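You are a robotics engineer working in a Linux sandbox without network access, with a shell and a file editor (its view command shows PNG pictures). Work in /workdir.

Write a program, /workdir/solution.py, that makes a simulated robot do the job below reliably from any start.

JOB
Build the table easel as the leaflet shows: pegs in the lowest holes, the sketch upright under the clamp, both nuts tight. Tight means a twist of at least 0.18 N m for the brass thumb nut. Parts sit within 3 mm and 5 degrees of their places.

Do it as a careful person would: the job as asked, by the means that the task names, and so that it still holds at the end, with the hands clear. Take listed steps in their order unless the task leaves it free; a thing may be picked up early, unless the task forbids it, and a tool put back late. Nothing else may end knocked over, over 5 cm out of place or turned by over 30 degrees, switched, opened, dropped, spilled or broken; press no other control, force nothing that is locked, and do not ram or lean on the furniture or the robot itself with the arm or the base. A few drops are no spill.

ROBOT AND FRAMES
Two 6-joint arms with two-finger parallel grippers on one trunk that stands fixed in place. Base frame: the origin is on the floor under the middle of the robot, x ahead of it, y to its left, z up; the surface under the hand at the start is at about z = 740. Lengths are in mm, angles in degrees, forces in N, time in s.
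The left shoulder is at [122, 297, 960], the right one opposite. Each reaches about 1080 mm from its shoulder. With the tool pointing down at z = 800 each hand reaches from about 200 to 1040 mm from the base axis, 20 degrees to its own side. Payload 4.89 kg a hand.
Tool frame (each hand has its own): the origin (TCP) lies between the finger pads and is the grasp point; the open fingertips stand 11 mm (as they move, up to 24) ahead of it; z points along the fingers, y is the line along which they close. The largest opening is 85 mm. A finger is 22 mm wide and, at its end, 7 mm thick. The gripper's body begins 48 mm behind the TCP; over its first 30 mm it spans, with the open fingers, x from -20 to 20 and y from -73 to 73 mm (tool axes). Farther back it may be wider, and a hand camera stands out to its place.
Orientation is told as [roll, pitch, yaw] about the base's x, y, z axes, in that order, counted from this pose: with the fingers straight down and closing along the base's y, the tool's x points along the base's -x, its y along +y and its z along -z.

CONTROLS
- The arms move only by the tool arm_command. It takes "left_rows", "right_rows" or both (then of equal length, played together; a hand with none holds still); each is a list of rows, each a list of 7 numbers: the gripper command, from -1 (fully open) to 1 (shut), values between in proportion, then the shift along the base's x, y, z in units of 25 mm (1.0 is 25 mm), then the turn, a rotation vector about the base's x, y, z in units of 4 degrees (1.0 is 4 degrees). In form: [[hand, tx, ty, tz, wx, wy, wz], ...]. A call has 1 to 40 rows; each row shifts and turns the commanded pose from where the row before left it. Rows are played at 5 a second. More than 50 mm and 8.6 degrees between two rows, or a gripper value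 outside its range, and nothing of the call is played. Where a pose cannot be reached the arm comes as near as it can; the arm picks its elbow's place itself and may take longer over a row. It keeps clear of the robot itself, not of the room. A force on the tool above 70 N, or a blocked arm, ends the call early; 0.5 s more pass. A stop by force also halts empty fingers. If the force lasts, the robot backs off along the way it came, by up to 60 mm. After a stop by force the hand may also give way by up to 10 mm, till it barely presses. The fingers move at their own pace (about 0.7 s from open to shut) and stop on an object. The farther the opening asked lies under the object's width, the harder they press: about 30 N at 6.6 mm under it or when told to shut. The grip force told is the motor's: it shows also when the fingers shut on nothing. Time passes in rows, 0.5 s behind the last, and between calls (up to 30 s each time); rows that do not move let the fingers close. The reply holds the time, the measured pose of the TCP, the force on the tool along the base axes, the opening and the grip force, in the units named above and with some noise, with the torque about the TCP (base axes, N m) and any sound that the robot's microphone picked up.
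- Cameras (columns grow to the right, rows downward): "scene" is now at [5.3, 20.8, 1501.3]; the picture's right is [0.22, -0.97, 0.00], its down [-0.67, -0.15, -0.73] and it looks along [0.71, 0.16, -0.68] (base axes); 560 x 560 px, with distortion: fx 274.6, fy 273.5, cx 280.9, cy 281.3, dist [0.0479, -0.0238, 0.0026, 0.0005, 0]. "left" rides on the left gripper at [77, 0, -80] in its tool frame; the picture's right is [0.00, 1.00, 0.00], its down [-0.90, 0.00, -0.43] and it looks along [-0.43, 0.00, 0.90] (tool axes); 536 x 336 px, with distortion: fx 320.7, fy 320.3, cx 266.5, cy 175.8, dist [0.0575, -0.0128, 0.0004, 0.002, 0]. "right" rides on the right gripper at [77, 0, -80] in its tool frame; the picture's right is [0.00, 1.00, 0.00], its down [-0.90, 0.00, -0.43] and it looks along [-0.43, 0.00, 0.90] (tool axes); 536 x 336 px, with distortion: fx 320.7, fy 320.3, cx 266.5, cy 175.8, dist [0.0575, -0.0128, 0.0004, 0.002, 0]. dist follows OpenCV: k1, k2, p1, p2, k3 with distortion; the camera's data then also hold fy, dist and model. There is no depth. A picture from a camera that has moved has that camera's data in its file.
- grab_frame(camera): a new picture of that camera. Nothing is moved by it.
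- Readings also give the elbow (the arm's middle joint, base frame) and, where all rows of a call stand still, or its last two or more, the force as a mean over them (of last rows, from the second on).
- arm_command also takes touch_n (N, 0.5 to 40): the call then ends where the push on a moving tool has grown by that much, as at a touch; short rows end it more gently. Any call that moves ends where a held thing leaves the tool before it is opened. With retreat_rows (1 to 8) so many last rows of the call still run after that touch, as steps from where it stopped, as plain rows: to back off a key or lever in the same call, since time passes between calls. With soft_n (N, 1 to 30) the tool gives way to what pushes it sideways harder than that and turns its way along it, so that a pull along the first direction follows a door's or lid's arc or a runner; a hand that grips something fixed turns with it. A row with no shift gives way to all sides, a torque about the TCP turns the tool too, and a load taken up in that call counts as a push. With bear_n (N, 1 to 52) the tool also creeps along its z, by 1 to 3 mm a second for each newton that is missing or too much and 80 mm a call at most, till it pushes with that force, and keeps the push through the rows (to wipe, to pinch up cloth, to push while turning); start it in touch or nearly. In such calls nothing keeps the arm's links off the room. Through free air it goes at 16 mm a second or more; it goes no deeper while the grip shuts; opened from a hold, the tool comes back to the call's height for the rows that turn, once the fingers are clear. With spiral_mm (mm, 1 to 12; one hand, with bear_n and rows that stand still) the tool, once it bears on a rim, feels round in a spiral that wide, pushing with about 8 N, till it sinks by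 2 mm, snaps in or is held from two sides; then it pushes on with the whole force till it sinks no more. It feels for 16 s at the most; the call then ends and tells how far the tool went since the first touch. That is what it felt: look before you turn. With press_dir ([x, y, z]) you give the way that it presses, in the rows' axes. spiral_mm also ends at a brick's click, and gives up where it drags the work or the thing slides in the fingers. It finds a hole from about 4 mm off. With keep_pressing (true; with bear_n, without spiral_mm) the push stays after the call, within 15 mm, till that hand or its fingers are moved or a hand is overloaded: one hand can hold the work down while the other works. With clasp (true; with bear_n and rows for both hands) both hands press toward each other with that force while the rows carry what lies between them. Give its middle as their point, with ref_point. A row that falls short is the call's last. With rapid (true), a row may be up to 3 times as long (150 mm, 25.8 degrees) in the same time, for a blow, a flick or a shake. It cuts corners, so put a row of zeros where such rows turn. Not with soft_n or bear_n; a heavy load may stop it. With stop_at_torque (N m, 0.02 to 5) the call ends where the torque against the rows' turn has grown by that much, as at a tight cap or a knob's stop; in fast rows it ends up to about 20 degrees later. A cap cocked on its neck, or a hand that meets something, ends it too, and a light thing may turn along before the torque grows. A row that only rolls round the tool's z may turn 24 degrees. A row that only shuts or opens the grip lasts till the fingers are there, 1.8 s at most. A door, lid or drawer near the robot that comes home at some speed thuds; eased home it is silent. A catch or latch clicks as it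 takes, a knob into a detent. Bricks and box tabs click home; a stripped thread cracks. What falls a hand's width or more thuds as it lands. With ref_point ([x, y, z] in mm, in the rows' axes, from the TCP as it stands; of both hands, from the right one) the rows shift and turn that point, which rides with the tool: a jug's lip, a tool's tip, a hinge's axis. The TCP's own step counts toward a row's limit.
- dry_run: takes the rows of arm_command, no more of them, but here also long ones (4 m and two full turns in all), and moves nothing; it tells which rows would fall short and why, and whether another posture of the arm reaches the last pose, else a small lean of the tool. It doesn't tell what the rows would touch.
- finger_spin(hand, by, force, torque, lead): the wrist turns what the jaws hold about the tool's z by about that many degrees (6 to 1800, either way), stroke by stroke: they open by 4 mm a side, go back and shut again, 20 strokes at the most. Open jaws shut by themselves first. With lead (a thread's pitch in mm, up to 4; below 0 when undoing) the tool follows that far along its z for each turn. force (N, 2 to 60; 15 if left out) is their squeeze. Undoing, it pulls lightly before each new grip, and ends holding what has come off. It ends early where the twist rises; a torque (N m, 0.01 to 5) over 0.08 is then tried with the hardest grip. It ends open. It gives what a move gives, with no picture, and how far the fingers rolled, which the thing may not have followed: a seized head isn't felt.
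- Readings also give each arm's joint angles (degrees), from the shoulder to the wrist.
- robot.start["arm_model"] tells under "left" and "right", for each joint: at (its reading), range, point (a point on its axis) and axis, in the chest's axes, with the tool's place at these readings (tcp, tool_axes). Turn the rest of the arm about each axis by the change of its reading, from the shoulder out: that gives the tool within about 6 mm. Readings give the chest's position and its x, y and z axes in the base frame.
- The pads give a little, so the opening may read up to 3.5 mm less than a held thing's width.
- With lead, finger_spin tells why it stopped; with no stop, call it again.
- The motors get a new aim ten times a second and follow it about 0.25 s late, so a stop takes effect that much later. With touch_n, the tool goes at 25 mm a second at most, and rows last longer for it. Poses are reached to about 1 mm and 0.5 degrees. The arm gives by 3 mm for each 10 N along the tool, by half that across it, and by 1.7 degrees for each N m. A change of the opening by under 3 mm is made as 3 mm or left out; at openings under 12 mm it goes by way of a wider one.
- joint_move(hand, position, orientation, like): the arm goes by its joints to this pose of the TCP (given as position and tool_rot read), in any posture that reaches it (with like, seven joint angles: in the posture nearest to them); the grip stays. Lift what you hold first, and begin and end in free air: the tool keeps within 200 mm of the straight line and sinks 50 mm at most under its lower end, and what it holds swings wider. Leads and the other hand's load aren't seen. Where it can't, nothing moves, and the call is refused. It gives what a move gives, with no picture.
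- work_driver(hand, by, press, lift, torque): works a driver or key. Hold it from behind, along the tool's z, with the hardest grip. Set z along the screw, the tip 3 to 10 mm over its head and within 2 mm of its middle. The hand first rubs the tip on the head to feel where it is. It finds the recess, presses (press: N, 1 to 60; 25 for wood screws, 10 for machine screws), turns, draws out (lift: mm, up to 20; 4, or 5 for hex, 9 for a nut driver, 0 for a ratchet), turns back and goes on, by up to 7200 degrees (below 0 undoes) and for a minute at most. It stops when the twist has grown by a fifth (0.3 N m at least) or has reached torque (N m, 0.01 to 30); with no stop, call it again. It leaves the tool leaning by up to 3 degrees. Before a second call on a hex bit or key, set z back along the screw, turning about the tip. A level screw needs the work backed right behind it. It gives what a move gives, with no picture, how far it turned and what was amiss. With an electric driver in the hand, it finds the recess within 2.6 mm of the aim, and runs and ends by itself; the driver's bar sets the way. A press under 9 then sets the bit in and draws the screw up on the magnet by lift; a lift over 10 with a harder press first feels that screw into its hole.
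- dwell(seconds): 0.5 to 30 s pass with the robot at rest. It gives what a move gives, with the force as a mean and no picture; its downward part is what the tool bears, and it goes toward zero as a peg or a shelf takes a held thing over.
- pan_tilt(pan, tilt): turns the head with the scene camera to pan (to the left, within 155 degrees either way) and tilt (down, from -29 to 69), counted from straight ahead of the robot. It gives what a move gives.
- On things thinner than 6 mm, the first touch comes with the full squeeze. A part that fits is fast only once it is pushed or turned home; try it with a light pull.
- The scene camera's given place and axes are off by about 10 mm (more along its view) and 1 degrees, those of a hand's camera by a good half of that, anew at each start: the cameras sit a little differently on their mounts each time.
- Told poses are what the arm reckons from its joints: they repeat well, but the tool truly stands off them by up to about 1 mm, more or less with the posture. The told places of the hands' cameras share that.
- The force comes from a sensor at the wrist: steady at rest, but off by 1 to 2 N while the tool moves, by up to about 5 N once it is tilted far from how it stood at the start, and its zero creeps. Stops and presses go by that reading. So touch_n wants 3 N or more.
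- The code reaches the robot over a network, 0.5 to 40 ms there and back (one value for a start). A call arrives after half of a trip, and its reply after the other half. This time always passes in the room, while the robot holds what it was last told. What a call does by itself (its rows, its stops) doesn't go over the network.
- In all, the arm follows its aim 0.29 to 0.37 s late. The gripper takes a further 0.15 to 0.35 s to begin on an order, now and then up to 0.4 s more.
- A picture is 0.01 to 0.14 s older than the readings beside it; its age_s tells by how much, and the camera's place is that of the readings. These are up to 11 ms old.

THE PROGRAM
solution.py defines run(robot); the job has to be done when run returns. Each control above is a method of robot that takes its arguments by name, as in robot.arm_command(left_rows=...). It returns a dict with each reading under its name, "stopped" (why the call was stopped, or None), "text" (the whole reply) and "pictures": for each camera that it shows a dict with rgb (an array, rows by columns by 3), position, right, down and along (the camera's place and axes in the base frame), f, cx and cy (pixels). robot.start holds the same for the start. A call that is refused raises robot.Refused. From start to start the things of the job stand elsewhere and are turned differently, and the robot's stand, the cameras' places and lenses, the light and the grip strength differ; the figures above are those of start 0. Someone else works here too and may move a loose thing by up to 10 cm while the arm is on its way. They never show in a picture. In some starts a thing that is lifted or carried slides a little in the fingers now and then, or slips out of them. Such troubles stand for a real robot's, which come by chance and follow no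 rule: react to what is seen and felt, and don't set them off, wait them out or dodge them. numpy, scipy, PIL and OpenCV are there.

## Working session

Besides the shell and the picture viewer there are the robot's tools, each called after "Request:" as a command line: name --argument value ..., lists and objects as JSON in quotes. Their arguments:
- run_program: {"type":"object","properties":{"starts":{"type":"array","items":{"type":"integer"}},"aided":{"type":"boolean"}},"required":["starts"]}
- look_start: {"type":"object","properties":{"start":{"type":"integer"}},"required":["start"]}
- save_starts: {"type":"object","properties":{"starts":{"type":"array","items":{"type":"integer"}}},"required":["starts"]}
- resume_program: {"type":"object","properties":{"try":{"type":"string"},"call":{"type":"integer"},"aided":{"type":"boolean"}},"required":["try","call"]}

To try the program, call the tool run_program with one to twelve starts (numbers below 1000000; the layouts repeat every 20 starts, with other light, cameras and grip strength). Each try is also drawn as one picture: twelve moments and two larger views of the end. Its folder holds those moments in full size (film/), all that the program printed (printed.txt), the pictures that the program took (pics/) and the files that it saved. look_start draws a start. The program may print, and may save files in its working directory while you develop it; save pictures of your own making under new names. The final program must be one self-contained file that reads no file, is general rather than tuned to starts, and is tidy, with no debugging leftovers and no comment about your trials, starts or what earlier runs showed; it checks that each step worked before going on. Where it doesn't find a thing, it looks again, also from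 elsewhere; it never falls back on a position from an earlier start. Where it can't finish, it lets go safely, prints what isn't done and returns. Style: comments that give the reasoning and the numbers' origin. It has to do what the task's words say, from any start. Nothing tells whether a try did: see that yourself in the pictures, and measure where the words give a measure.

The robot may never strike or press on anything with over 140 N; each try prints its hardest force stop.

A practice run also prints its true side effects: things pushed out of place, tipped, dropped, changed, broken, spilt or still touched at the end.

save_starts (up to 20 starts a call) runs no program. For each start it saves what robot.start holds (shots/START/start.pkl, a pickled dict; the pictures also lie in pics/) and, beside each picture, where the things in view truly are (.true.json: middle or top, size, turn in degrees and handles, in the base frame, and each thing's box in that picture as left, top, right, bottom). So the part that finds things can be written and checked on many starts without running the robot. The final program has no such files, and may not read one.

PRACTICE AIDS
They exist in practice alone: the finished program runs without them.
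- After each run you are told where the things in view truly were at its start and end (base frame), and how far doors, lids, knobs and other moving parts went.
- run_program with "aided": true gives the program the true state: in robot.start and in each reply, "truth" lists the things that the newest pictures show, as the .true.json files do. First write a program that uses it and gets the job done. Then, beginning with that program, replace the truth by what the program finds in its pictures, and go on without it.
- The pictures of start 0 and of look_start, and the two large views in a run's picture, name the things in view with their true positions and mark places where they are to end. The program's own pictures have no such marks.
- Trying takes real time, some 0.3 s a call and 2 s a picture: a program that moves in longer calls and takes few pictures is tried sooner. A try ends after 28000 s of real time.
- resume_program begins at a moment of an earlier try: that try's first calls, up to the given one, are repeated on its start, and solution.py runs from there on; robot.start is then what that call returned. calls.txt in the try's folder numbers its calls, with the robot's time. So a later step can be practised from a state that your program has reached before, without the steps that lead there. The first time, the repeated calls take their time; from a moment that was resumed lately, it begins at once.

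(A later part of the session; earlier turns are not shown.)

```bash
cd /workdir/dev; cat p7_sight.py
```

```text
# ---------------------------------------------------------------------------
# Finding things: by colour in a plan of the table, then exactly by their edges.
# ---------------------------------------------------------------------------
TEAL, GREY, WOOD, DARK, BRASS, FOUND, UNKNOWN = range(7)
# How far a resting thing's pose may be off, in mm and degrees. From afar, its height is better
# taken from what it lies on; close up, the arm's own error of up to 1 mm shows in it.
FROM_AFAR = (10, 10, 1e-3, 1e-3, 1e-3, 5)
CLOSE_UP = (10, 10, 0.7, 1e-3, 1e-3, 5)

# Kind: colour, the heights it may lie at, and the ways it can rest. The first of each is
# how the kit is laid out; the others count once the thing has fallen or is missed.
# Big things come first, as what they cover is left out of the search for the next.
LOOKS = {
    "base": (WOOD, [0], [shift()]),
    "leaflet": (GREY, [0], [shift()]),
    "canvas": (GREY, [8, 0], [shift(), rx(90), rx(-90)]),
    "block": (DARK, [0], [shift()]),
    "ledge": (WOOD, [0], [shift(), rx(173), rx(90), rx(-90)]),
    "clamp": (WOOD, [0], [shift(), FLIP, rx(90), rx(-90)]),
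    "upright": (WOOD, [0], [ry(90) @ rz(90), ry(90)]),
    "rail": (WOOD, [0], [shift(), rx(90)]),
    "cup": (GREY, [0], [shift(), FLIP, ry(90)]),
    "nut": (BRASS, [20, 0], [shift(), FLIP, ry(90)]),
    "washer": (BRASS, [28, 20, 0], [shift()]),
    "peg": (DARK, [0, 20], [shift(), ry(90)]),
}


def colours(view):
    """Each pixel's colour class. Against the table top, the first two tints are about
    (0.32, 0) for white and steel, (0.52, -0.33) for beech, (0.56, -0.22) for walnut and
    (0.58, -0.8) for brass; beech is lighter than the table and walnut darker."""
    red, blue, light = np.moveaxis(view.tints() - view.arm.teal, 2, 0)
    bare = np.hypot(red, blue) < 0.1
    light = light - (np.median(light[bare]) if bare.mean() > 0.03 else 0)     # the exposure follows the view
    # Where red is overexposed, the other two tints have to tell what is not table.
    red = np.where((view.rgb[..., 0] > 250) & ((blue < -0.15) | (light > 0.25)), np.maximum(red, 0.4), red)
    warm = (red > 0.2) & (blue < -0.22 * red)
    return np.select([view.blind, warm & (blue < -0.55), warm & (light > -0.15), warm, red > 0.18],
                     [UNKNOWN, BRASS, WOOD, DARK, GREY], TEAL).astype(np.uint8)


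def share(traces):
    """The share of the edge points that have a step within a pixel."""
    return sum(t.worth[np.abs(t.miss) < 1].sum() for t in traces) / (sum(t.worth.sum() for t in traces) + 3)


def fit(views, things, pivot, sigma, screens=(), reaches=(8, 4, 2.5)):
    """The move, along and about the pivot's axes, that lays the things on their edges
    together, and the share of the edges that are then met."""
    def move(x):
        return pivot @ twist(x) @ inv(pivot)

    pairs = list(itertools.product(views, things))
    x, traces = adjust([(v, t.shape, [*screens, *(s for o in things if o is not t for s in o.solids())]) for v, t in pairs],
                       lambda x: [inv(v.pose) @ move(x) @ t.pose for v, t in pairs], sigma, reaches)
    return move(x), share(traces)


def sketch_seen(views, pose):
    """From -1 to 1: whether the canvas's front shows the yellow lemons over the blue band.
    Its edges look the same from all sides, so this tells its front and its top."""
    votes = []
    for view in views:
        if unit(apply(inv(pose), view.pose[:3, 3]))[1] < -0.2:
            blue = view.tints()[..., 1] - view.arm.teal[1]
            for xs, z, low, high in (((-35, -20, 15, 30), 52, -9, -0.4), ((-80, -70, 70, 80), 9, 0.15, 9)):
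                uv = view.project(apply(pose, [(x, -8, z) for x in xs]))
                votes += [low < blue[int(v), int(u)] < high for u, v in uv[view.shows(uv)]]
    return (2 * sum(votes) - len(votes)) / (len(votes) + 2)


def figure(kind, rest):
    """A resting thing from above: its pose under the middle of its biggest solid's top,
    and that top's length, width and height."""
    if kind == "leaflet":       # it slopes, so only the strip along its foot is at one height
        return shift(0, -20, 0), 425, 40, 10
    solids = placed(SHAPES[kind], rest)
    floor = min(corners(*s)[:, 2].min() for s in solids)
    points = corners(*max(solids, key=lambda s: round(np.prod(s[1]))))
    length, width = np.ptp(points[:, :2], axis=0)
    if kind in ROUND and abs(rest[2, 2]) > 0.9:     # from the inscribed square to one of equal area
        length = width = 1.26 * width
    return moved(rest, [*-points[:, :2].mean(0), -floor]), length, width, points[:, 2].max() - floor


def distinct(found, apart):
    """Of rows (score, place, ...), best first, those that lie apart from all better ones."""
    kept = []
    for row in sorted(found, key=lambda row: -row[0]):
        if all(np.hypot(*(row[1] - other[1])[:2, 3]) > apart for other in kept):
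            kept.append(row)
    return kept


def locate(views, kind, places, screens):
    """How a fallen thing lies over one of the places on the table: the share of its edges met,
    and its pose. It may lean on something, but needs 0.08 more of its edges to be believed so."""
    def trial(place, rest, leaning):
        under = figure(kind, rest)[0]
        sigma = (10, 10, 6, 12, 12, 12) if leaning else (10, 10, 0.7, 1e-3, 1e-3, 12)
        move, edges = fit(views, [Thing(kind, place @ under)], place, sigma, screens, (14, 8, 4, 2.5))
        pose = move @ place @ under
        middle = Thing(kind, pose).middle()
        buried = hidden(middle[None], middle + Z, screens)[0]
        sketch = sketch_seen(views, pose) if kind == "canvas" else 0
        return edges - 0.08 * leaning - buried + 0.2 * sketch, pose, move @ place, rest

    _, heights, rests = LOOKS[kind]
    found = [trial(place @ shift(0, 0, lift) @ rz(yaw), rest, False)
             for place, lift, rest in itertools.product(places, {0, 20, *heights}, rests)
             for yaw in range(0, 360, 180 if kind not in ROUND else 360 if abs(rest[2, 2]) > 0.9 else 30)]
    found.sort(key=lambda row: -row[0])
    tilts = [shift()] + [turn(sign * np.array(v)) for sign in (-1, 1) for v in ((16, 0, 0), (0, 6, 0), (0, 14, 0))]
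    found += [trial(level, tilt @ rest, True) for _, _, level, rest in found[:4] for tilt in tilts]
    return max(found, key=lambda row: row[0])[:2]


class Plan:
    """The table from above, pieced together from several views."""
    CELL = 2.0
    XS, YS = np.arange(300, 1260, CELL), np.arange(-760, 840, CELL)

    def __init__(self, views, table):
        self.views, self.table = views, table
        self.labels = [colours(v) for v in views]
        # The table top is the hull of the biggest teal patch; all beside it is left out.
        patches, n = ndimage.label(ndimage.binary_opening(self.layer({TEAL: 1}, 0) > 0.5, iterations=3))
        if not n:
            raise Trouble("the table is not in view")
        cells = np.argwhere(patches == 1 + np.bincount(patches.ravel())[1:].argmax())
        self.top = cv2.convexHull(cells.astype(np.int32))[:, 0] * self.CELL + [self.XS[0], self.YS[0]]
        for view, label in zip(views, self.labels):
            hits = view.at_height(np.indices(label.shape[::-1]).T, table)
            label[(inset(self.top, hits[:, :2]) < 0).reshape(label.shape)] = UNKNOWN

    def layer(self, worth, height):
        """For each cell at that height, the mean worth of the colours that the views show;
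        those worth None are left out."""
        worth = np.array([worth.get(colour, 0) for colour in range(UNKNOWN)] + [None], np.float32)
        coarse = [axis.reshape(-1, 8).mean(1) for axis in (self.XS, self.YS)]
        grid = np.stack(np.meshgrid(*coarse, self.table + height, indexing="ij"), -1).reshape(-1, 3)
        votes, seen = 0.0, 0.0
        for view, label in zip(self.views, self.labels):
            uv = view.project(grid).astype(np.float32).reshape(len(coarse[0]), -1, 2)
            cells = cv2.remap(label, cv2.resize(uv, (len(self.YS), len(self.XS))), None, cv2.INTER_NEAREST,
                              borderValue=UNKNOWN)
            votes, seen = votes + np.nan_to_num(worth)[cells], seen + np.isfinite(worth)[cells]
        return (votes / (seen + 0.2)).astype(np.float32)

    def search(self, colour, length, width, height):
        """Up to four places where a patch of that colour and size stands out from a 6 mm band
        round it, each with a score that is 1 for a full patch on the bare table."""
        # What is found already may hide a thing, but for brass it is rather the ground under
        # it. Where brass mirrors the lamp, it is as pale as beech.
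        others = {FOUND: -0.5, DARK: -0.5, WOOD: 0.25} if colour == BRASS else {FOUND: None}
        layer = self.layer({**others, TEAL: -0.5, colour: 0.5}, height)
        space = min(2 + 0.1 * width, 8)
        sizes = [tuple(int((s + 2 * g) / self.CELL) | 1 for s in (width, length)) for g in (0, space, space + 6)]
        areas = np.prod(sizes, axis=1).astype(np.float32)
        side = int(np.hypot(*layer.shape))
        peaks = []
        for yaw in np.arange(0, 180, 4) if length > 1.3 * width else [0]:
            M = cv2.getRotationMatrix2D((layer.shape[1] / 2, layer.shape[0] / 2), -yaw, 1)
            M[:, 2] += (side - np.array(layer.shape[::-1])) / 2
            turned = cv2.warpAffine(layer, M, (side, side))
            inner, middle, outer = (cv2.boxFilter(turned, -1, s, normalize=False) for s in sizes)
            scores = inner / areas[0] - (outer - middle) / (areas[2] - areas[1])
            for _ in range(4):
                _, score, _, at = cv2.minMaxLoc(scores)
                cv2.circle(scores, at, sizes[1][0], -1, -1)
                j, i = cv2.invertAffineTransform(M) @ [*at, 1]
                peaks.append((score, shift(self.XS[0] + i * self.CELL, self.YS[0] + j * self.CELL, self.table) @ rz(yaw)))
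        least = max(0.12, 0.75 * max(score for score, _ in peaks))
        return distinct([peak for peak in peaks if peak[0] > least], 0.5 * length)[:4]

    def candidates(self, kind, anywhere):
        """Likely poses of a thing: the patch's score and place, and the pose under it."""
        colour, heights, rests = LOOKS[kind]
        for lift, rest in itertools.product(*([heights, rests] if anywhere else [heights[:1], rests[:1]])):
            under, length, width, height = figure(kind, rest)
            for score, place in self.search(colour, length, width, lift + height):
                for yaw in (0, 180) if length > 1.3 * width else [0]:
                    yield score, place @ rz(yaw) @ shift(0, 0, lift), under

    def find(self, kind, screens, anywhere=False):
        """Where a thing may be, best first: a merit from 0 to 1, the place, and its pose there."""
        found = []
        for score, place, under in self.candidates(kind, anywhere):
            move, edges = fit(self.views, [Thing(kind, place @ under)], place, FROM_AFAR, screens)
            place = move @ place
            sketch = sketch_seen(self.views, place @ under) if kind == "canvas" else 0
            found.append((np.sqrt(score * edges) + 0.2 * sketch, place, place @ under))
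        return distinct(found, 40)

    def brass(self, pose):
        """How much of a 12 mm square, 6 mm over the pose, shows brass."""
        i, j = ((pose[:2, 3] - [self.XS[0], self.YS[0]]) / self.CELL).astype(int)
        return self.layer({BRASS: 1, FOUND: None}, pose[2, 3] + 6 - self.table)[i - 3:i + 4, j - 3:j + 4].mean()

    def strike_out(self, thing):
        """Leave out of further searches what a found thing accounts for."""
        for view, label in zip(self.views, self.labels):
            own = True if thing.kind in ("leaflet", "canvas", "holder", "cup") else label == LOOKS[thing.kind][0]
            label[view.covered(thing.solids(), 3) & own] = FOUND


def inset(polygon, points):
    """How far each point lies inside a convex polygon that runs anticlockwise."""
    inward = unit(np.roll(polygon, -1, 0) - polygon)[:, ::-1] * [-1, 1]
    return (points @ inward.T - (polygon * inward).sum(1)).min(1)


def calibrate(arm, views, base, screens=()):
    """Measure the camera's mount and the base's pose together from views of the base, and
    in a second round also from the finger pads, which tie the camera to the TCP. Each view
    may be off by the arm's own error: 0.5 mm and 0.1 degrees. Returns the base's pose and
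    the share of its edges that were met."""
    for reaches in ((20, 14, 8, 4, 2.5), (5, 2.5, 2.5)):
        pads = [copy.copy(v) for v in views if len(reaches) == 3]
        for view in pads:
            view.blind = np.zeros_like(view.blind)

        def base_at(x):
            return base @ shift(*x[6:9]) @ rz(x[9])

        def poses(x):
            camera = arm.mount @ twist(x[:6])
            return [inv(v.tool @ twist(slip) @ camera) @ base_at(x)
                    for v, slip in zip(views, x[10:].reshape(-1, 6))] + [inv(camera)] * len(pads)

        sightings = [(v, SHAPES["base"], screens) for v in views]
        sightings += [(v, pad_shape(v.width), ()) for v in pads]
        sigma = [5, 5, 8, 0.8, 0.8, 0.8, 10, 10, 1.5, 3] + [0.5, 0.5, 0.5, 0.1, 0.1, 0.1] * len(views)
        x, traces = adjust(sightings, poses, sigma, reaches)
        base, arm.mount = base_at(x), arm.mount @ twist(x[:6])
        for view in views:
            view.hang()
    return base, share(traces[:len(views)])
```

```bash
cd /workdir/dev; cat p8_hands.py x_dev.py
```

```text
# ---------------------------------------------------------------------------
# Taking things and setting them down.
# ---------------------------------------------------------------------------
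HOVER = 55.0        # the hand stops this high over a grip, where its camera sees the thing
ENOUGH, AMPLE = 4.0, 14.0       # clearances: the least that is taken, and the most that counts


class Grip:
    """The tool's pose in a thing's frame.

    The fingers come down the floor's z and close along its y; their lowest corner ends at
    its origin. lean tips the hand about the closing line, above 0 with the camera up. cant
    tips it sideways, which gains 4 mm of reach a degree; the thing then rights itself
    between the pads. cost says how much less the grip is liked, in mm of clearance.
    A grip that skims goes on down until the fingers touch what the thing lies on.
    """

    def __init__(self, floor, width, lean, cant, cost, skims=False):
        lean_lift, cant_lift = np.abs(np.sin(np.radians([lean, cant]))) * [11, width / 2 + 12]
        tips = floor @ shift(0, 0, lean_lift + cant_lift)
        hand = DOWN @ ry(lean) @ shift(0, 0, -tip_reach(width))
        self.tool, self.entry = tips @ hand, tips @ rx(cant) @ hand
        self.width, self.cost, self.skims = width, cost, skims
        self.builds = cost < 10     # the dearer ones only serve to bring a thing nearer


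def all_round(step):
    return [rz(a) for a in range(0, 360, step)]


@functools.lru_cache(maxsize=None)
def grips(kind):
    """The fingertips stay 1.5 mm over what a thing lies on."""
    def plain(floor, width, cost=0, cants=(0, -8, 8)):
        return [(floor @ way, width, lean, cant, cost + abs(lean) / 8 + abs(cant) / 2)
                for way in all_round(180) for lean in (0, -18, 18, -35, 35) for cant in cants]

    def along_post(z, half):
        return shift(0, half - 1.5, z) @ rx(90) @ rz(90)

    def aslant(z, width, angle, aside, depth):
        """At an angle to a round thing's axis, so that it can be turned over by 90 degrees."""
        return [(shift(0, 0, z) @ ry(side * angle) @ shift(side * aside, 0, -depth), width, 0, 0, 10) for side in (-1, 1)]

    table = {
        "base": plain(SOCKETS @ shift(0, 0, -29), 38, cants=[0]),
        # The hand leans towards the stud, so that it is above the foot when the upright
        # stands, and the camera sees the foot. The less it leans, the lower it must hold.
        "upright": [(rz(a) @ along_post(z, half), width, lean, 0, cost)
                    for a, half, width in ((0, 8, 22), (90, 11, 16))
                    for z, lean, cost in ((96, 52, 0), (82, 40, 1), (70, 28, 3))]
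        + plain(along_post(120, 8), 22, 10) + plain(rz(90) @ along_post(120, 11), 16, 10),
        # Leaning, the hand is above the peg's axis at the hole, with the camera looking down on it.
        # The grips in the last line take one that lies.
        "peg": [(shift(6, 0, 23), 13.8, -22, 0, 0), (shift(5, 0, 22), 13.8, -40, 0, 3),
                (shift(0, 0, 24), 13.8, 0, 0, 10), (shift(-5, 0, 22), 13.8, 40, 0, 10)]
        + [(shift(5.85, 0, z) @ ry(-90), 13.8, lean, 0, cost) for z, lean, cost in ((29, 50, 4), (32, 0, 10), (32, 25, 10))],
        # The hand cannot pass between the uprights, so it holds the ledge outside them.
        "ledge": [(shift(86 * side, -9, 1.5) @ rz(90 - 90 * side * np.sign(lean)), 50, lean, 0, cost)
                  for side in (-1, 1) for lean, cost in ((48, 0), (58, 2), (-38, 4))] + plain(shift(0, -9, 1.5), 50, 10),
        "canvas": plain(shift(0, 0, CANVAS[2] - 35), CANVAS[1], cants=[0]),
        "clamp": plain(shift(0, -9, -3.5), 50),
        "rail": plain(shift(0, 0, 1.5), 24),
        # The fingers pass the washer on both sides of its ridge. Leaning, the pads take it
        # near their lower corners. On a flat top only the very corners get down to it.
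        "washer": [(shift(0, 0, -3), 21, 0, 0, 0), (shift(-5, 0, -4), 21, 22, 0, 2), (shift(5, 0, -4), 21, -22, 0, 3),
                   (shift(-5.8, 0, 1.3), 21, 58, 0, 9, True)],
        "nut": [(shift(0, 0, 2), 26.5, 0, 0, 0), (shift(0, 0, 2), 26.5, 25, 0, 10)]
        + aslant(9.75, 26.5, 45, 0, 4) + aslant(9.75, 26.5, 135, -8, 2.5),
        "cup": [(shift(0, 0, 16), 47, lean, 0, abs(lean) / 3) for lean in (0, -15, 15)]
        + aslant(28, 47, 45, 0, 10) + aslant(28, 47, 135, 0, 10),
    }
    return [Grip(way @ floor, *rest) for floor, *rest in table[kind] for way in likenesses(kind)]


def likenesses(kind):
    """The turns after which a thing is as before."""
    return all_round(15 if kind == "washer" else 30 if kind in ROUND else 180 if kind in ("upright", "rail") else 360)


def upside_down(thing):
    return thing.kind in ("nut", "cup") and thing.pose[2, 2] < -0.5


def next_rests(thing):
    """The ways to set a thing down: level, on the side that is lowest now. A nut or a cup
    is stood up instead; from upside down, that goes by way of its side."""
    if upside_down(thing):
        return [ry(90) @ way for way in likenesses(thing.kind)]
    if thing.kind in ("nut", "cup"):
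        return [shift()]
    up = max((rest[2, :3] for rest in LOOKS[thing.kind][2]), key=lambda v: v @ thing.pose[2, :3])
    return [turn(swing(thing.pose[:3, :3] @ up, Z)) @ thing.pose]


Hold = collections.namedtuple("Hold", "merit arm grip opening place source", defaults=[None] * 3)


class Hands(Room):
    latest = None       # the kind of thing that a hand last went for

    def park(self, arm):
        if gap(arm.aim, arm.rest)[0] > 20:
            self.travel(arm, arm.rest)

    def loose(self, kind=None):
        return [t for t in self.things if t.place is None and t.kind in ([kind] if kind else MOVABLE)]

    def holds(self, thing, pose, among=None, but=()):
        """The ways to take a thing that rests at the pose, or to set it down there, best
        first; among: only these ways. Wide fingers forgive more, narrow ones fit in gaps."""
        found = []
        for arm in self.arms:
            obstacles = self.obstacles(arm, [thing, *but], [self.other(arm).rest])
            choice = [Hold(-g.cost, arm, g) for g in grips(thing.kind)] if among is None else among
            for hold in (h for h in choice if h.arm is arm):
                poses = [moved(pose @ hold.grip.entry, (0, 0, dz)) for dz in (0, 25, HOVER)]
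                if poses[0][2, 2] > -0.4 or self.room_along(arm, poses[:1], obstacles, hold.grip.width, close=True) < ENOUGH:
                    continue
                options = []
                for spare, cost in [(9, 0)] if hold.grip.skims else [(22, 0), (14, 2), (9, 5)]:
                    width = hold.grip.width + spare
                    room = self.room_along(arm, poses, obstacles, width, close=True, enough=ENOUGH)
                    if room >= ENOUGH:
                        options.append((min(room, AMPLE) - cost + self.ease(arm, poses[2]), width))
                    if room == -np.inf or room >= AMPLE:
                        break
                if options:
                    merit, width = max(options)
                    found.append(hold._replace(merit=hold.merit + merit - AMPLE, opening=min(width, hold.opening or 85)))
        return sorted(found, key=lambda hold: -hold.merit)

    @staticmethod
    def ease(arm, T):
        """0 for a pose well inside the joints' ranges and on the arm's own side, else less."""
        return min(arm.slack(arm.posture(T)[0]) - 30, 0) / 6 + min(arm.sign * T[1, 3], 0) / 100

    def free_spots(self, thing, keep_off=()):
        """Poses in which the thing could be set down, with 25 mm of bare table round it;
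        those in easy reach and near to it come first."""
        here = thing.middle()
        rests = [figure(thing.kind, rest)[0] for rest in next_rests(thing)]
        taken = [t.footprint() for t in self.things if t is not thing] + list(keep_off)
        grid = sorted(itertools.product(range(420, 860, 30), range(-540, 570, 30)),
                      key=lambda p: abs(p[0] - 600) + 0.3 * abs(abs(p[1]) - 250) + 0.3 * np.hypot(*(p - here[:2])))
        for (x, y), yaw in itertools.product(grid, (0, 180, 90, -90, 45, -45, 135, -135)):
            spots = [shift(x, y, self.table) @ rz(yaw) @ rest for rest in rests]
            patch = Thing(thing.kind, spots[0]).footprint(25)
            if inset(self.top, cv2.boxPoints(patch)).min() > 10 and not any(overlap(patch, t) for t in taken):
                yield from spots

    def shift_to(self, thing, spots, wanted=None):
        """Move a thing to the first of the spots that a hand can take it to, and where
        wanted(pose) holds. One that is turned over may drop its last 4 mm."""
        first = self.holds(thing, thing.pose)
        for spot in itertools.islice(spots if first else (), 400):
            holds = self.holds(thing, moved(spot, (0, 0, 4 * (spot[2, :3] @ thing.pose[2, :3] < 0.7))), first)
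            if holds and (wanted is None or wanted(spot)):
                self.take(thing, holds[0])
                if not self.set_down(holds[0].arm, spot):
                    raise Trouble("the %s met something on the way down" % thing.kind)
                return True
        return False

    def sight(self, arm, thing):
        """Find a resting thing exactly in a new picture."""
        view = arm.look()
        move, edges = fit([view], [thing], shift(*thing.middle()), CLOSE_UP, self.solids([thing]), (14, 8, 4, 2.5))
        log("sight", thing.kind, untwist(inv(shift(*thing.middle())) @ move @ shift(*thing.middle())), edges)  #DEV
        shot("sight_" + thing.kind, view, [Thing(thing.kind, move @ thing.pose)], self.solids([thing]))  #DEV
        if edges < 0.5:
            raise Trouble("the %s is not where it was" % thing.kind)
        thing.pose = move @ thing.pose

    def take(self, thing, hold):
        arm, grip, self.latest = hold.arm, hold.grip, thing.kind
        log("take", thing.kind, arm.side, "merit %.1f cost %.1f opening %d" % (hold.merit, grip.cost, hold.opening))  #DEV
        self.park(self.other(arm))
        arm.opening = hold.opening
        self.travel(arm, moved(thing.pose @ grip.entry, (0, 0, HOVER)))
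        self.sight(arm, thing)
        target = thing.pose @ grip.entry
        arm.way_out = moved(target, (0, 0, HOVER))
        arm.play(between(arm.aim, moved(target, (0, 0, HOVER - 5))) + between(arm.way_out, target, 5)[1:], touch_n=5)
        if grip.skims and not arm.reply["stopped"]:
            arm.line(moved(target, (0, 0, -5)), 0.5, touch_n=3)
        log("  down", untwist(inv(target) @ arm.pose), arm.force, arm.reply["stopped"], extra(arm))  #DEV
        off = untwist(inv(target) @ arm.pose)
        if np.linalg.norm(off[:3]) > 3.5 + grip.skims:
            raise Trouble("the fingers met something on the way down to the " + thing.kind)
        # The full squeeze would shoot a washer out from between the pads' corners.
        arm.jaws(grip.width - 3 if grip.skims else 0)
        log("  shut", untwist(inv(target) @ arm.pose), arm.width, arm.squeeze, arm.force)  #DEV
        if not -3.5 < arm.width - grip.width < 2 or arm.squeeze < 8:
            arm.jaws(hold.opening)
            raise Trouble("the fingers did not close on the " + thing.kind)
        # The pads centre and square the thing; only a miss in their own plane remains.
        arm.gripped = thing.held = inv(grip.tool @ twist(off * [1, 0, 1, 0, 1, 0]))
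        arm.load, arm.hold = thing, hold._replace(source=thing.pose)
        if arm.line(arm.way_out, 12):
            raise Trouble("the %s did not come up" % thing.kind)
        arm.way_out = None

    def in_hand(self, arm, view):
        """Measure how the load lies between the pads, and return the share of its edges met.
        The camera sees the pads' plane edge-on, so it tells the load's tilt to 2 degrees only
        and its depth to 1.5 mm. The grip tells more, as the load rested level at a known
        height, unless the picture shows that it has slid."""
        thing = arm.load
        if arm.width < arm.hold.grip.width - 3.5 or arm.squeeze < 3:
            arm.lost = True
            raise Trouble("the %s has slipped out of the fingers" % thing.kind)
        screens = self.solids([thing])
        up = (arm.gripped @ inv(arm.hold.source))[:3, 2]
        pads = arm.pose @ shift(0, 0, 12) @ ry(np.degrees(np.arctan2(up[0], up[2])))
        gripped = arm.pose @ arm.gripped

        def trial(sigma, x=0, z=0, tilt=0):
            pose = pads @ shift(x, 0, z) @ ry(tilt) @ inv(pads) @ gripped
            move, edges = fit([view], [Thing(thing.kind, pose)], pads, sigma, screens, (12, 6, 3, 2.5))
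            return edges, move @ pose

        def likelihood(found):
            """A long slide needs more proof than a short one, and one against gravity most."""
            slide = apply(found[1] @ inv(gripped), pads[:3, 3]) - pads[:3, 3]
            return found[0] - 0.005 * np.linalg.norm(slide) - 0.02 * max(min(slide[2], slide @ pads[:3, 2]), 0)

        edges, pose = trial((1.5, 0.3, 0.25, 0.1, 0.08, 0.2))
        log("  in hand", untwist(inv(pads) @ pose @ inv(gripped) @ pads), edges)  #DEV
        if edges < 0.8:
            # A peg is too short to show its tilt, and its hole forgives none that is misjudged.
            tilts = (0,) if thing.kind == "peg" else (0, -8, 8)
            starts = [(x, 0, 0) for x in (-12, -6, 6, 12)] + list(itertools.product([0], (-18, -12, -6, 0, 6), tilts))
            slid = max((trial((3, 0.3, 3, 0.2, 1 + max(tilts) / 3, 0.2), *start) for start in starts), key=likelihood)
            log("  loose", untwist(inv(pads) @ slid[1] @ inv(gripped) @ pads)[[0, 2, 4]], slid[0], likelihood(slid))  #DEV
            if likelihood(slid) > max(edges + 0.12, 0.42):
                log("  SLID")  #DEV
                edges, pose = slid
                arm.gripped = inv(arm.pose) @ pose
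        thing.held = inv(arm.pose) @ pose
        return edges

    def let_go(self, arm, way_out, spare=12):
        arm.jaws(arm.hold.grip.width + spare)
        self.solids()
        arm.load.held = None
        arm.load, arm.way_out = None, way_out
        arm.back_out()

    def set_down(self, arm, spot, doubt=False):
        """Lower the load until it touches; returns False, with the load still held, if that
        is too high. Where it is in doubt or not seen, it may hang up to 25 mm lower."""
        thing = arm.load
        self.travel(arm, moved(spot @ inv(thing.held), (0, 0, HOVER - 15)))
        early = 25 if self.in_hand(arm, arm.look()) < 0.3 or doubt else 6
        heights = [*range(32, early, -4), *range(early, -7, -1)]
        target = spot @ inv(thing.held)
        arm.way_out = moved(target, (0, 0, HOVER))
        arm.play(between(arm.aim, moved(target, (0, 0, 36)), 8) + [moved(target, (0, 0, dz)) for dz in heights], touch_n=4)
        log("  set down", arm.pose[:3, 3] - target[:3, 3], arm.force, arm.reply["stopped"])  #DEV
        if arm.pose[2, 3] > target[2, 3] + early:
            arm.back_out()
            return False
        self.let_go(arm, arm.way_out)
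        thing.pose = spot
        return True


def overlap(a, b):
    return cv2.rotatedRectangleIntersection(a, b)[0] > 0
import pickle,os,time,base64
np.set_printoptions(precision=2,suppress=True,linewidth=200)
DEV={'n':0,'W':None,'shots':True}
def log(*a):
    W=DEV['W']; t=max(x.reply['time_s'] for x in W.arms) if W else 0
    print('%6.1f'%t,*[('%.2f'%x if isinstance(x,float) else x) for x in a],flush=True,file=DEV.setdefault('file',None) or DEV.update(file=open('log.txt','w')) or DEV['file'])
def heard(a):
    if DEV['W'] and extra(a): log('   #',a.side,extra(a),a.force,a.width)
def shot(name,v,things,screens=(),s=2):
    if not DEV['shots']: return
    v=copy.copy(v); v.load=[]
    im=cv2.resize(v.rgb[:,:,::-1],None,fx=s,fy=s,interpolation=cv2.INTER_CUBIC)
    for th in things:
        t=Trace(v,th.shape,inv(v.pose)@th.pose,[*screens,*[b for o in things if o is not th for b in o.solids()]]).search(2.5); m=t.match(np.zeros(len(t.uv)),1)[0]
        for p,mm in zip(t.uv,m): cv2.circle(im,tuple((((p+.5)*s-.5)*16).round().astype(int)),14,(0,255,0) if abs(mm)<.7 else (255,0,0) if abs(mm)<2 else (0,0,255),-1,cv2.LINE_AA,4)
    DEV['n']+=1; cv2.imwrite('s%03d_%s.jpg'%(DEV['n'],name),im,[cv2.IMWRITE_JPEG_QUALITY,88])
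def keep(v):
    W=DEV['W']; DEV['v']=DEV.get('v',0)+1
    if DEV['shots']:
        pickle.dump(dict(rgb=v.rgb,f=v.f[0],fy=v.f[1],cx=v.c[0],cy=v.c[1],dist=v.dist,tool=v.tool,width=v.width,side=v.arm.side,mount=v.arm.mount,teal=v.arm.teal,table=W.table,top=W.top,time=v.arm.reply['time_s'],
            things=[(t.kind,t.pose,t.place,t.held) for t in W.things if t.kind in SHAPES]),open('v%03d.pkl'%DEV['v'],'wb'))
    return v
def extra(a): return [l.split('; the commanded')[0].replace('the force on the tool changed by as much as was asked','TOUCH') for l in a.reply['text'].split('\n') if not l.startswith(('left_','right_','left joints','right joints','chest','head','time_s'))] or ''
def checkpoint(W,step):
    st=dict(step=step,table=W.table,top=W.top,things=[(t.kind,t.pose,t.place) for t in W.things],arms=[(a.mount,a.teal,a.opening,a.aim) for a in W.arms],time=max(x.reply['time_s'] for x in W.arms))
    pickle.dump(st,open('state_%02d.pkl'%(step+100*DEV.setdefault(step,0)),'wb')); log('== checkpoint',step+100*DEV[step]); DEV[step]+=1
def restore(W,st):
    W.table,W.top=st['table'],st['top']; W.things=[]
    for k,p,pl in st['things']:
        p=twist(untwist(p)); t=Thing(k,p); t.place=pl; W.things.append(t)
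        if k=='base': W.base=t
    for a,(m,te,o,aim) in zip(W.arms,st['arms']): a.mount,a.teal,a.opening,a.aim=m,te,o,aim
    return st['step']
```

```bash
cd /workdir/dev; sed -n 1,330p p9_job.py
```

```text
# ---------------------------------------------------------------------------
# The job.
# ---------------------------------------------------------------------------
# The leaflet's steps: each part, and its place in the base's frame.
STEPS = [("upright", FEET @ shift(side * SPAN)) for side in (1, -1)]
STEPS += [("peg", EASEL @ shift(side * SPAN, 8, LOW_HOLE) @ rx(90)) for side in (-1, 1)]
STEPS += [("ledge", EASEL @ shift(0, 0, LEDGE_Z)),
          ("canvas", EASEL @ shift(0, -16.5, LEDGE_Z + BOARD)),
          ("clamp", EASEL @ shift(0, 0, LEDGE_Z + BOARD + CANVAS[2])),
          ("rail", EASEL @ shift(0, 0, POST))]
STEPS += [(kind, EASEL @ shift(side * SPAN, 0, POST + BOARD + z)) for kind, z in (("washer", 0), ("nut", 2)) for side in (-1, 1)]
STEPS += [("cup", RECESS @ shift(0, 0, -11))]
COUNTS = collections.Counter(kind for kind, _ in STEPS)
MOVABLE = list(COUNTS)
LIGHT = ("upright", "peg", "ledge", "clamp", "rail", "cup")     # these may be laid aside

# How a part goes home along its own z. gates: how far from its place it must pass a rim, the
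# first where it meets its mates; stop: how far from its place the fingers must leave it;
# push: the force that shows that it is home, in N; looks: where it is held while the camera
# measures the mates, as (lengthwise, towards the front, over the first gate). A board hides
# what is under it, so it is held aside, and lengthwise once so that the far stud shows too.
# retreat: how far the hand backs straight off afterwards; at the top it has little reach left.
Fitting = collections.namedtuple("Fitting", "gates stop push looks retreat", defaults=[45])
FITTINGS = {
    "upright": Fitting([SOCKET_DEPTH], 0, 20, [(0, 0, 25), (0, 0, 5)]),
    "peg": Fitting([16], 0, 26, [(0, 0, 25), (0, 0, 5)]),
    "ledge": Fitting([STUD_TIP - LEDGE_Z, POST - LEDGE_Z], 0, 5, [(0, 42, 25)]),
    "canvas": Fitting([6], 0, 3, [(0, 15, 25)]),
    "clamp": Fitting([49, 21, 6], 0, 6, [(0, 55, 25), (70, 55, 25)]),
    "rail": Fitting([STUD_TIP - POST], 0, 6, [(0, 40, 25), (70, 40, 25)]),
    "washer": Fitting([10], 5.3, 3, [(0, 0, 27), (0, 25, 14), (0, -25, 14)], 32),
    "nut": Fitting([8], 5.3, 3, [(0, 0, 27), (0, 25, 14), (0, -25, 14)], 30),
    "cup": Fitting([11, 7], 0, 9, [(0, 0, 40)]),
}
# Where a part is tried again when it lands on a rim, in mm from the first aim. The narrowest
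# lead-in, a stud's, catches it from 1.2 mm off, so these leave no gaps.
PROBES = [(0, 0)] + [(1.9 * np.cos(a), 1.9 * np.sin(a)) for a in np.radians([0, 180, 60, 240, 120, 300])]

# The camera's x, y (to the arm's own side) and height over the table, the tool's pitch and
# yaw, and the opening. Together the two arms' views cover the table from several sides.
SURVEY = [(560, 420, 540, 15, 0, 85), (730, 400, 500, -5, 0, 50), (780, 440, 450, 5, -75, 85),
          (680, 90, 490, -5, 0, 85), (540, 70, 520, 15, 0, 50), (620, 40, 450, 5, 70, 85)]
# Close views of a thing: the tool's pitch and yaw, the distance for the base, and the opening.
CLOSE_UPS = [(0, 0, 400, 85), (-25, 70, 330, 60), (-30, 0, 280, 85), (-10, -45, 360, 60), (10, -90, 400, 85)]


class Job(Hands):
    def __init__(self, robot):
        super().__init__(robot)
        self.base = None
        self.doubted = set()    # kinds that a hand has had trouble with: they may lie any way
        self.flaws = []         # what is built in, but not as it should be

    def built(self, kinds=None):
        return [t for t in self.things if t.place is not None and (kinds is None or t.kind in kinds)]

    def move_easel(self, move):
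        for thing in self.built():
            thing.pose = move @ thing.pose

    def missing(self, kind):
        return COUNTS.get(kind, 1) - sum(t.kind == kind for t in self.things)

    # -- Looking ------------------------------------------------------------
    @contextlib.contextmanager
    def minding(self, things):
        """For a while, keep the arms clear of these too."""
        self.things += things
        try:
            yield
        finally:
            self.things = [t for t in self.things if t not in things]

    def tour(self, round_number):
        """Views of the whole table; each further round takes them from other places. What
        stands there may be unknown, so the arms stay over the canvas and the leaflet."""
        dx, dy, dyaw = ((0, 0, 0), (-50, 70, 25), (20, -70, -25))[round_number % 3]
        views = []
        with self.minding([Thing("unknown", shift(x, 0, self.table), plain_shape((depth, 1600, height)))
                           for x, depth, height in ((600, 400, 140), (1100, 640, 275))]):
            for arm in self.arms:
                self.park(self.other(arm))
                for x, y, height, pitch, yaw, arm.opening in SURVEY:
                    tool = rz(arm.sign * (yaw + dyaw)) @ ry(pitch) @ DOWN
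                    eye = np.array([x + dx, arm.sign * (y + dy), self.table + height])
                    views += self.view_from(arm, moved(tool, eye - (tool @ CAMERA)[:3, 3]))
        return views

    def view_from(self, arm, tool):
        """A list of one view, or of none if the arm cannot get there."""
        poses = self.route(arm, tool)
        return [] if poses is None or arm.play(poses) else [arm.look()]

    def close_ups(self, arm, centre, scale=1.0):
        self.park(self.other(arm))
        views = []
        for pitch, yaw, distance, arm.opening in CLOSE_UPS:
            tool = rz(-arm.sign * yaw) @ ry(pitch) @ DOWN
            views += self.view_from(arm, moved(tool, centre - apply(tool @ CAMERA, (0, 0, scale * distance))))
        return views

    def first_sight(self, views):
        """Learn the table's tints, and the cameras' mounts from the base, which way round
        ever its edges fit best."""
        for arm in self.arms:
            # The table top is the least red thing in view, and fills about half of it.
            tints = np.vstack([v.tints()[~v.blind & (v.rgb[..., 0] < 250)] for v in views if v.arm is arm])
            arm.teal = np.median(tints[tints[:, 0] < np.percentile(tints[:, 0], 15) + 0.1], 0)

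        def best(arm, guesses):
            results = []
            for guess in guesses:
                arm.mount = CAMERA
                results.append((*calibrate(arm, [v for v in views if v.arm is arm], guess), arm.mount))
            return max(results, key=lambda result: result[1], default=(None, 0, CAMERA))

        # A camera that sees little of the base may settle on wrong edges, so it starts once
        # more from where the other one has found it.
        guesses = [place @ under for _, place, under in Plan(views, self.table).candidates("base", False)]
        results = [best(arm, guesses) for arm in self.arms]
        surer = max(results, key=lambda result: result[1])
        results = [result if result is surer else max(result, best(arm, surer[:1]), key=lambda result: result[1])
                   for arm, result in zip(self.arms, results)] if guesses else results
        log("first sight", min(r[1] for r in results), [(untwist(inv(CAMERA) @ m), b[2, 3], e) for b, e, m in results])  #DEV
        if min(edges for _, edges, _ in results) < 0.65 or gap(results[0][0], results[1][0])[0] > 10:
            raise Trouble("the base is not in sight")
        for arm, (_, _, mount) in zip(self.arms, results):
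            arm.mount = mount
        for view in views:
            view.hang()
        self.table = np.mean([base[2, 3] for base, _, _ in results])
        self.base = Thing("base", surer[0])
        self.base.place = shift()
        self.things = [self.base]

    def survey(self, round_number):
        """Find the easel and all loose things anew: from afar those that lie as the kit is
        laid out, and then the others close up."""
        views = self.tour(round_number)
        if self.base is None:
            self.first_sight(views)
        plan = Plan(views, self.table)
        if self.top is None:
            self.top = plan.top
        self.find_easel(plan)
        self.things = self.built() + self.loose("holder")
        for thing in self.built():
            plan.strike_out(thing)
        for kind in (k for k in LOOKS if k not in self.doubted and LOOKS[k][0] != BRASS):
            for _ in range(self.missing(kind)):
                for merit, _, pose in plan.find(kind, self.solids())[:1]:
                    log("  found", kind, "%.2f" % merit, pose[:3, 3], round(heading(pose[:3, 0])))  #DEV
                    # Of the leaflet, only the foot is sought by colour.
                    if merit > {"leaflet": 0.3, "block": 0.45}.get(kind, 0.6):
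                        self.add(plan, kind, pose)
        for kind in (k for k in LOOKS if k in MOVABLE):
            while self.missing(kind) and self.hunt(plan, kind):
                pass

    def find_easel(self, plan):
        fits = []
        for guess in [self.base.pose] + [place @ under for _, place, under in plan.candidates("base", False)]:
            parts = [Thing(t.kind, guess @ t.place) for t in self.built()]
            move, edges = fit(plan.views, parts, guess, FROM_AFAR, (), (14, 8, 4, 2.5))
            fits.append((edges, move @ guess))
        edges, pose = max(fits, key=lambda found: found[0])
        log("  found easel", edges, pose[:3, 3])  #DEV
        if edges < 0.4:
            raise Trouble("the easel is not in sight")
        self.move_easel(pose @ inv(self.base.pose))

    def add(self, plan, kind, pose):
        """Take note of a found thing, and of those whose places go with it."""
        if kind == "block":     # its edges are the same both ways round, but not its brass
            pose = max((pose, pose @ rz(180)), key=lambda T: sum(
                plan.brass(T @ seat) for seat in SEATS["nut"] + SEATS["washer"]))
        self.things = [t for t in self.things if not t.kind == kind == "holder"] + [Thing(kind, pose)]
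        plan.strike_out(self.things[-1])
        if kind == "canvas" and 4 < pose[2, 3] - self.table < 12 and pose[2, 2] > 0.99:
            self.add(plan, "holder", moved(pose, (0, 0, -8)))
        for small, seat in ((k, pose @ seat) for k in SEATS for seat in SEATS[k] if kind == "block"):
            move, edges = fit(plan.views, [Thing(small, seat)], seat, (2, 2, 1e-3, 1e-3, 1e-3, 1e-3), self.solids())
            log("  seat", small, edges, plan.brass(seat))  #DEV
            seated = edges > 0.7 if small == "peg" else plan.brass(seat) > 0.35 and small not in self.doubted
            if seated and self.missing(small):
                self.add(plan, small, move @ seat)

    def hunt(self, plan, kind):
        """Look closely where the far views show something like a thing; True if it is one."""
        leads = [(merit, Thing(kind, pose), [moved(place, (0, 0, self.table - place[2, 3]))])
                 for merit, place, pose in plan.find(kind, self.solids(), anywhere=True)[:4] if merit > 0.3]
        # A peg that lies on the block is as dark as it, and only its edges can show it.
        leads += [(0, Thing("block", t.pose), [t.pose @ shift(x, y) for x in range(-90, 91, 12) for y in range(-42, 43, 12)])
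                  for t in self.loose("block") if kind == "peg"]
        for merit, suspect, places in leads:
            pose, views = suspect.pose, []
            with self.minding([suspect]):
                for arm in sorted(self.arms, key=lambda a: -a.sign * pose[1, 3]):
                    if len(views) < 3:
                        views += self.close_ups(arm, suspect.middle(), 0.6 if suspect.kind in ROUND else 0.9)
            log("  hunt", kind, merit, suspect.middle(), len(views))  #DEV
            if len(views) > 1:
                merit, pose = locate(views, kind, places, self.solids())
                log("    close", merit, Thing(kind, pose).middle(), "tilt", np.degrees(np.arccos(pose[2, 2].clip(-1, 1))))  #DEV
                shot("hunt_" + kind, views[0], [Thing(kind, pose)], self.solids())  #DEV
            if merit > (0.62 if len(views) > 1 else 0.5):
                self.add(plan, kind, pose)
                return True
        return False

    def measure(self):
        """Close views of the base fix each camera's mount more exactly than the far ones."""
        heights = []
        for arm in self.arms:
            views, mount = self.close_ups(arm, apply(self.base.pose, (0, 0, 30))), arm.mount
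            pose, edges = calibrate(arm, views, self.base.pose, self.solids([self.base]))
            log("measure", arm.side, len(views), edges, untwist(inv(CAMERA) @ arm.mount), pose[:3, 3], heading(pose[:3, 0]))  #DEV
            if edges < 0.6:
                arm.mount = mount
                raise Trouble("the base is not where it was")
            self.base.pose = pose
            heights.append(pose[2, 3])
        for thing in self.things:
            thing.pose = moved(thing.pose, (0, 0, np.mean(heights) - (pose[2, 3] if thing is self.base else self.table)))
        self.table = np.mean(heights)

    # -- Planning -----------------------------------------------------------
    def station(self, goal, tool, fitting, look=(0, 0, 25)):
        """The tool's pose for one of a fitting's looks; tool is its pose in the part's frame."""
        lengthwise, aside, height = look
        T = goal @ shift(0, 0, fitting.gates[0] + height) @ tool
        front = T[:3, 1] * (-1 if T[:3, 1] @ self.base.pose[:3, 1] > 0 else 1)
        return moved(T, aside * front + lengthwise * np.cross(T[:3, 1], goal[:3, 2]))

    def seatings(self, thing, place):
        """The arms and grips that can seat a thing, each with its best turn of the place."""
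        fitting = FITTINGS[thing.kind]
        found = {}
        # The other hand holds the base against a peg, which it cannot if the arms cross.
        for arm in (a for a in self.arms if thing.kind != "peg" or a.sign * place[0, 3] < 0):
            obstacles = self.obstacles(arm, [thing], [self.other(arm).rest])

            def merit(goal, grip):
                way_in = [self.station(goal, grip.tool, fitting, fitting.looks[0])]
                way_in += [goal @ shift(0, 0, h) @ grip.tool for h in np.linspace(fitting.gates[0] + 8, fitting.stop, 4)]
                # A peg is seen best, and the hand is highest, with the camera straight above it.
                rolled = abs(way_in[0][2, 1]) if thing.kind == "peg" else 0
                if way_in[0][2, 2] > -0.3 or rolled > 0.6:
                    return -np.inf
                room = self.room_along(arm, way_in, obstacles, grip.width, close=True, enough=ENOUGH)
                if room >= ENOUGH:
                    way_out = [way_in[-1] @ shift(0, 0, -d) for d in (0, 20, fitting.retreat)]
                    room = min(room, self.room_along(arm, way_out, obstacles, grip.width + 12, close=True))
                return min(room, AMPLE) - AMPLE + self.ease(arm, way_in[0]) - 12 * rolled if room >= ENOUGH else -np.inf

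            known = {}      # many pairs of grip and turn put the tool in the same pose
            for grip, way in itertools.product((g for g in grips(thing.kind) if g.builds), likenesses(thing.kind)):
                key = ((way @ grip.tool).round(3) + 0).tobytes()
                if key not in known:
                    known[key] = merit(self.base.pose @ place @ way, grip)
                if known[key] - grip.cost > found.get((arm, grip), [-np.inf])[0]:
                    found[arm, grip] = Hold(known[key] - grip.cost, arm, grip, None, place @ way)
        return list(found.values())

    def best_way(self, kind, place):
        """The holds that can seat a part of that kind; and the best of them that can also
        take one where it lies, or None, with that part."""
        if not self.loose(kind):
            raise Trouble("no %s is in sight" % kind)
        among = self.seatings(self.loose(kind)[0], place)
        options = [(hold, thing) for thing in self.loose(kind) for hold in self.holds(thing, thing.pose, among)]
        return among, *max(options, key=lambda option: option[0].merit, default=(None, self.loose(kind)[0]))

    def rehearse(self, base_pose, skip=()):
        """Go through the steps in thought, with the base at that pose. Yields for each the
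        room as it will then be and the result of best_way. The skipped things are left out."""
        stage = copy.copy(self)
        stage.base = Thing("base", base_pose)
        stage.things = [stage.base] + [t for t in self.things if t is not self.base and t not in skip]
        for kind, place in STEPS:
            if stage.loose(kind):
                among, hold, thing = stage.best_way(kind, place)
                yield stage, among, hold, thing
                stage.things.remove(thing)
            stage.things.append(Thing(kind, base_pose @ place))
            stage.things[-1].place = place

    def base_spot(self):
        """Where to build: facing the robot and about 600 mm ahead, as the arms hardly reach
        the nuts beyond 700. Costs are in mm from there. Parts in the way can be laid aside;
        the block, the canvas and the leaflet stay where they are."""
        others = [(t, t.footprint()) for t in self.things if t is not self.base]
        wishes = [(shift(x, y, self.table) @ rz(yaw - 90), 0) for x in range(545, 730, 10)
                  for y in range(-220, 230, 10) for yaw in range(-30, 31, 10)] + [(self.base.pose, -60)]
        options = []
        for pose, cost in wishes:
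            x, y, askew = pose[0, 3], pose[1, 3], abs(wrap(heading(pose[:3, 0]) + 90))
            cost += 0.5 * abs(x - 600) + 2 * max(x - 680, 0) + 0.2 * abs(y) + 0.5 * askew + 5 * max(askew - 30, 0)
            centre, size, angle = Thing("base", pose).footprint()
            patch = centre, np.add(size, 0 if pose is self.base.pose else 30), angle
            in_way = [t for t, other in others if overlap(patch, other)]
            if inset(self.top, cv2.boxPoints((centre, size, angle))).min() > 3 and all(t.kind in LIGHT for t in in_way):
                options.append((cost + 40 * len(in_way), pose, in_way))
        best, tried = (np.inf, None, None), []
        for cost, pose, in_way in sorted(options, key=lambda option: option[0]):
            if cost >= best[0] or len(tried) == 14:
                break
            if all(distance + 2 * angle > 45 for distance, angle in (gap(pose, other) for other in tried)):
                tried.append(pose)
                # The pegs may push the base back by some 8 mm.
                for _, among, hold, thing in self.rehearse(pose @ shift(0, 8), in_way):
                    # A washer laid on the bare table is hard to take up again.
                    cost += 4 * max(-hold.merit - 6, 0) if hold else 1000 if not among else 150 if thing.kind == "washer" else 50
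                    if cost >= best[0]:
                        break
                log("  spot", pose[:2, 3], round(heading(pose[:3, 0]) + 90), len(in_way), cost, thing.kind)  #DEV
                best = min(best, (cost, pose, in_way), key=lambda option: option[0])
        if best[1] is None:
            raise Trouble("there is no room for the base")
        return best[1:]

    def place_base(self):
        pose, in_way = self.base_spot()
        for thing in in_way:
            if not self.shift_to(thing, self.free_spots(thing, [Thing("base", pose).footprint(40)])):
                raise Trouble("the %s cannot be laid aside" % thing.kind)
        if pose is not self.base.pose and not self.shift_to(self.base, [pose]):
            raise Trouble("the base cannot be moved")
```

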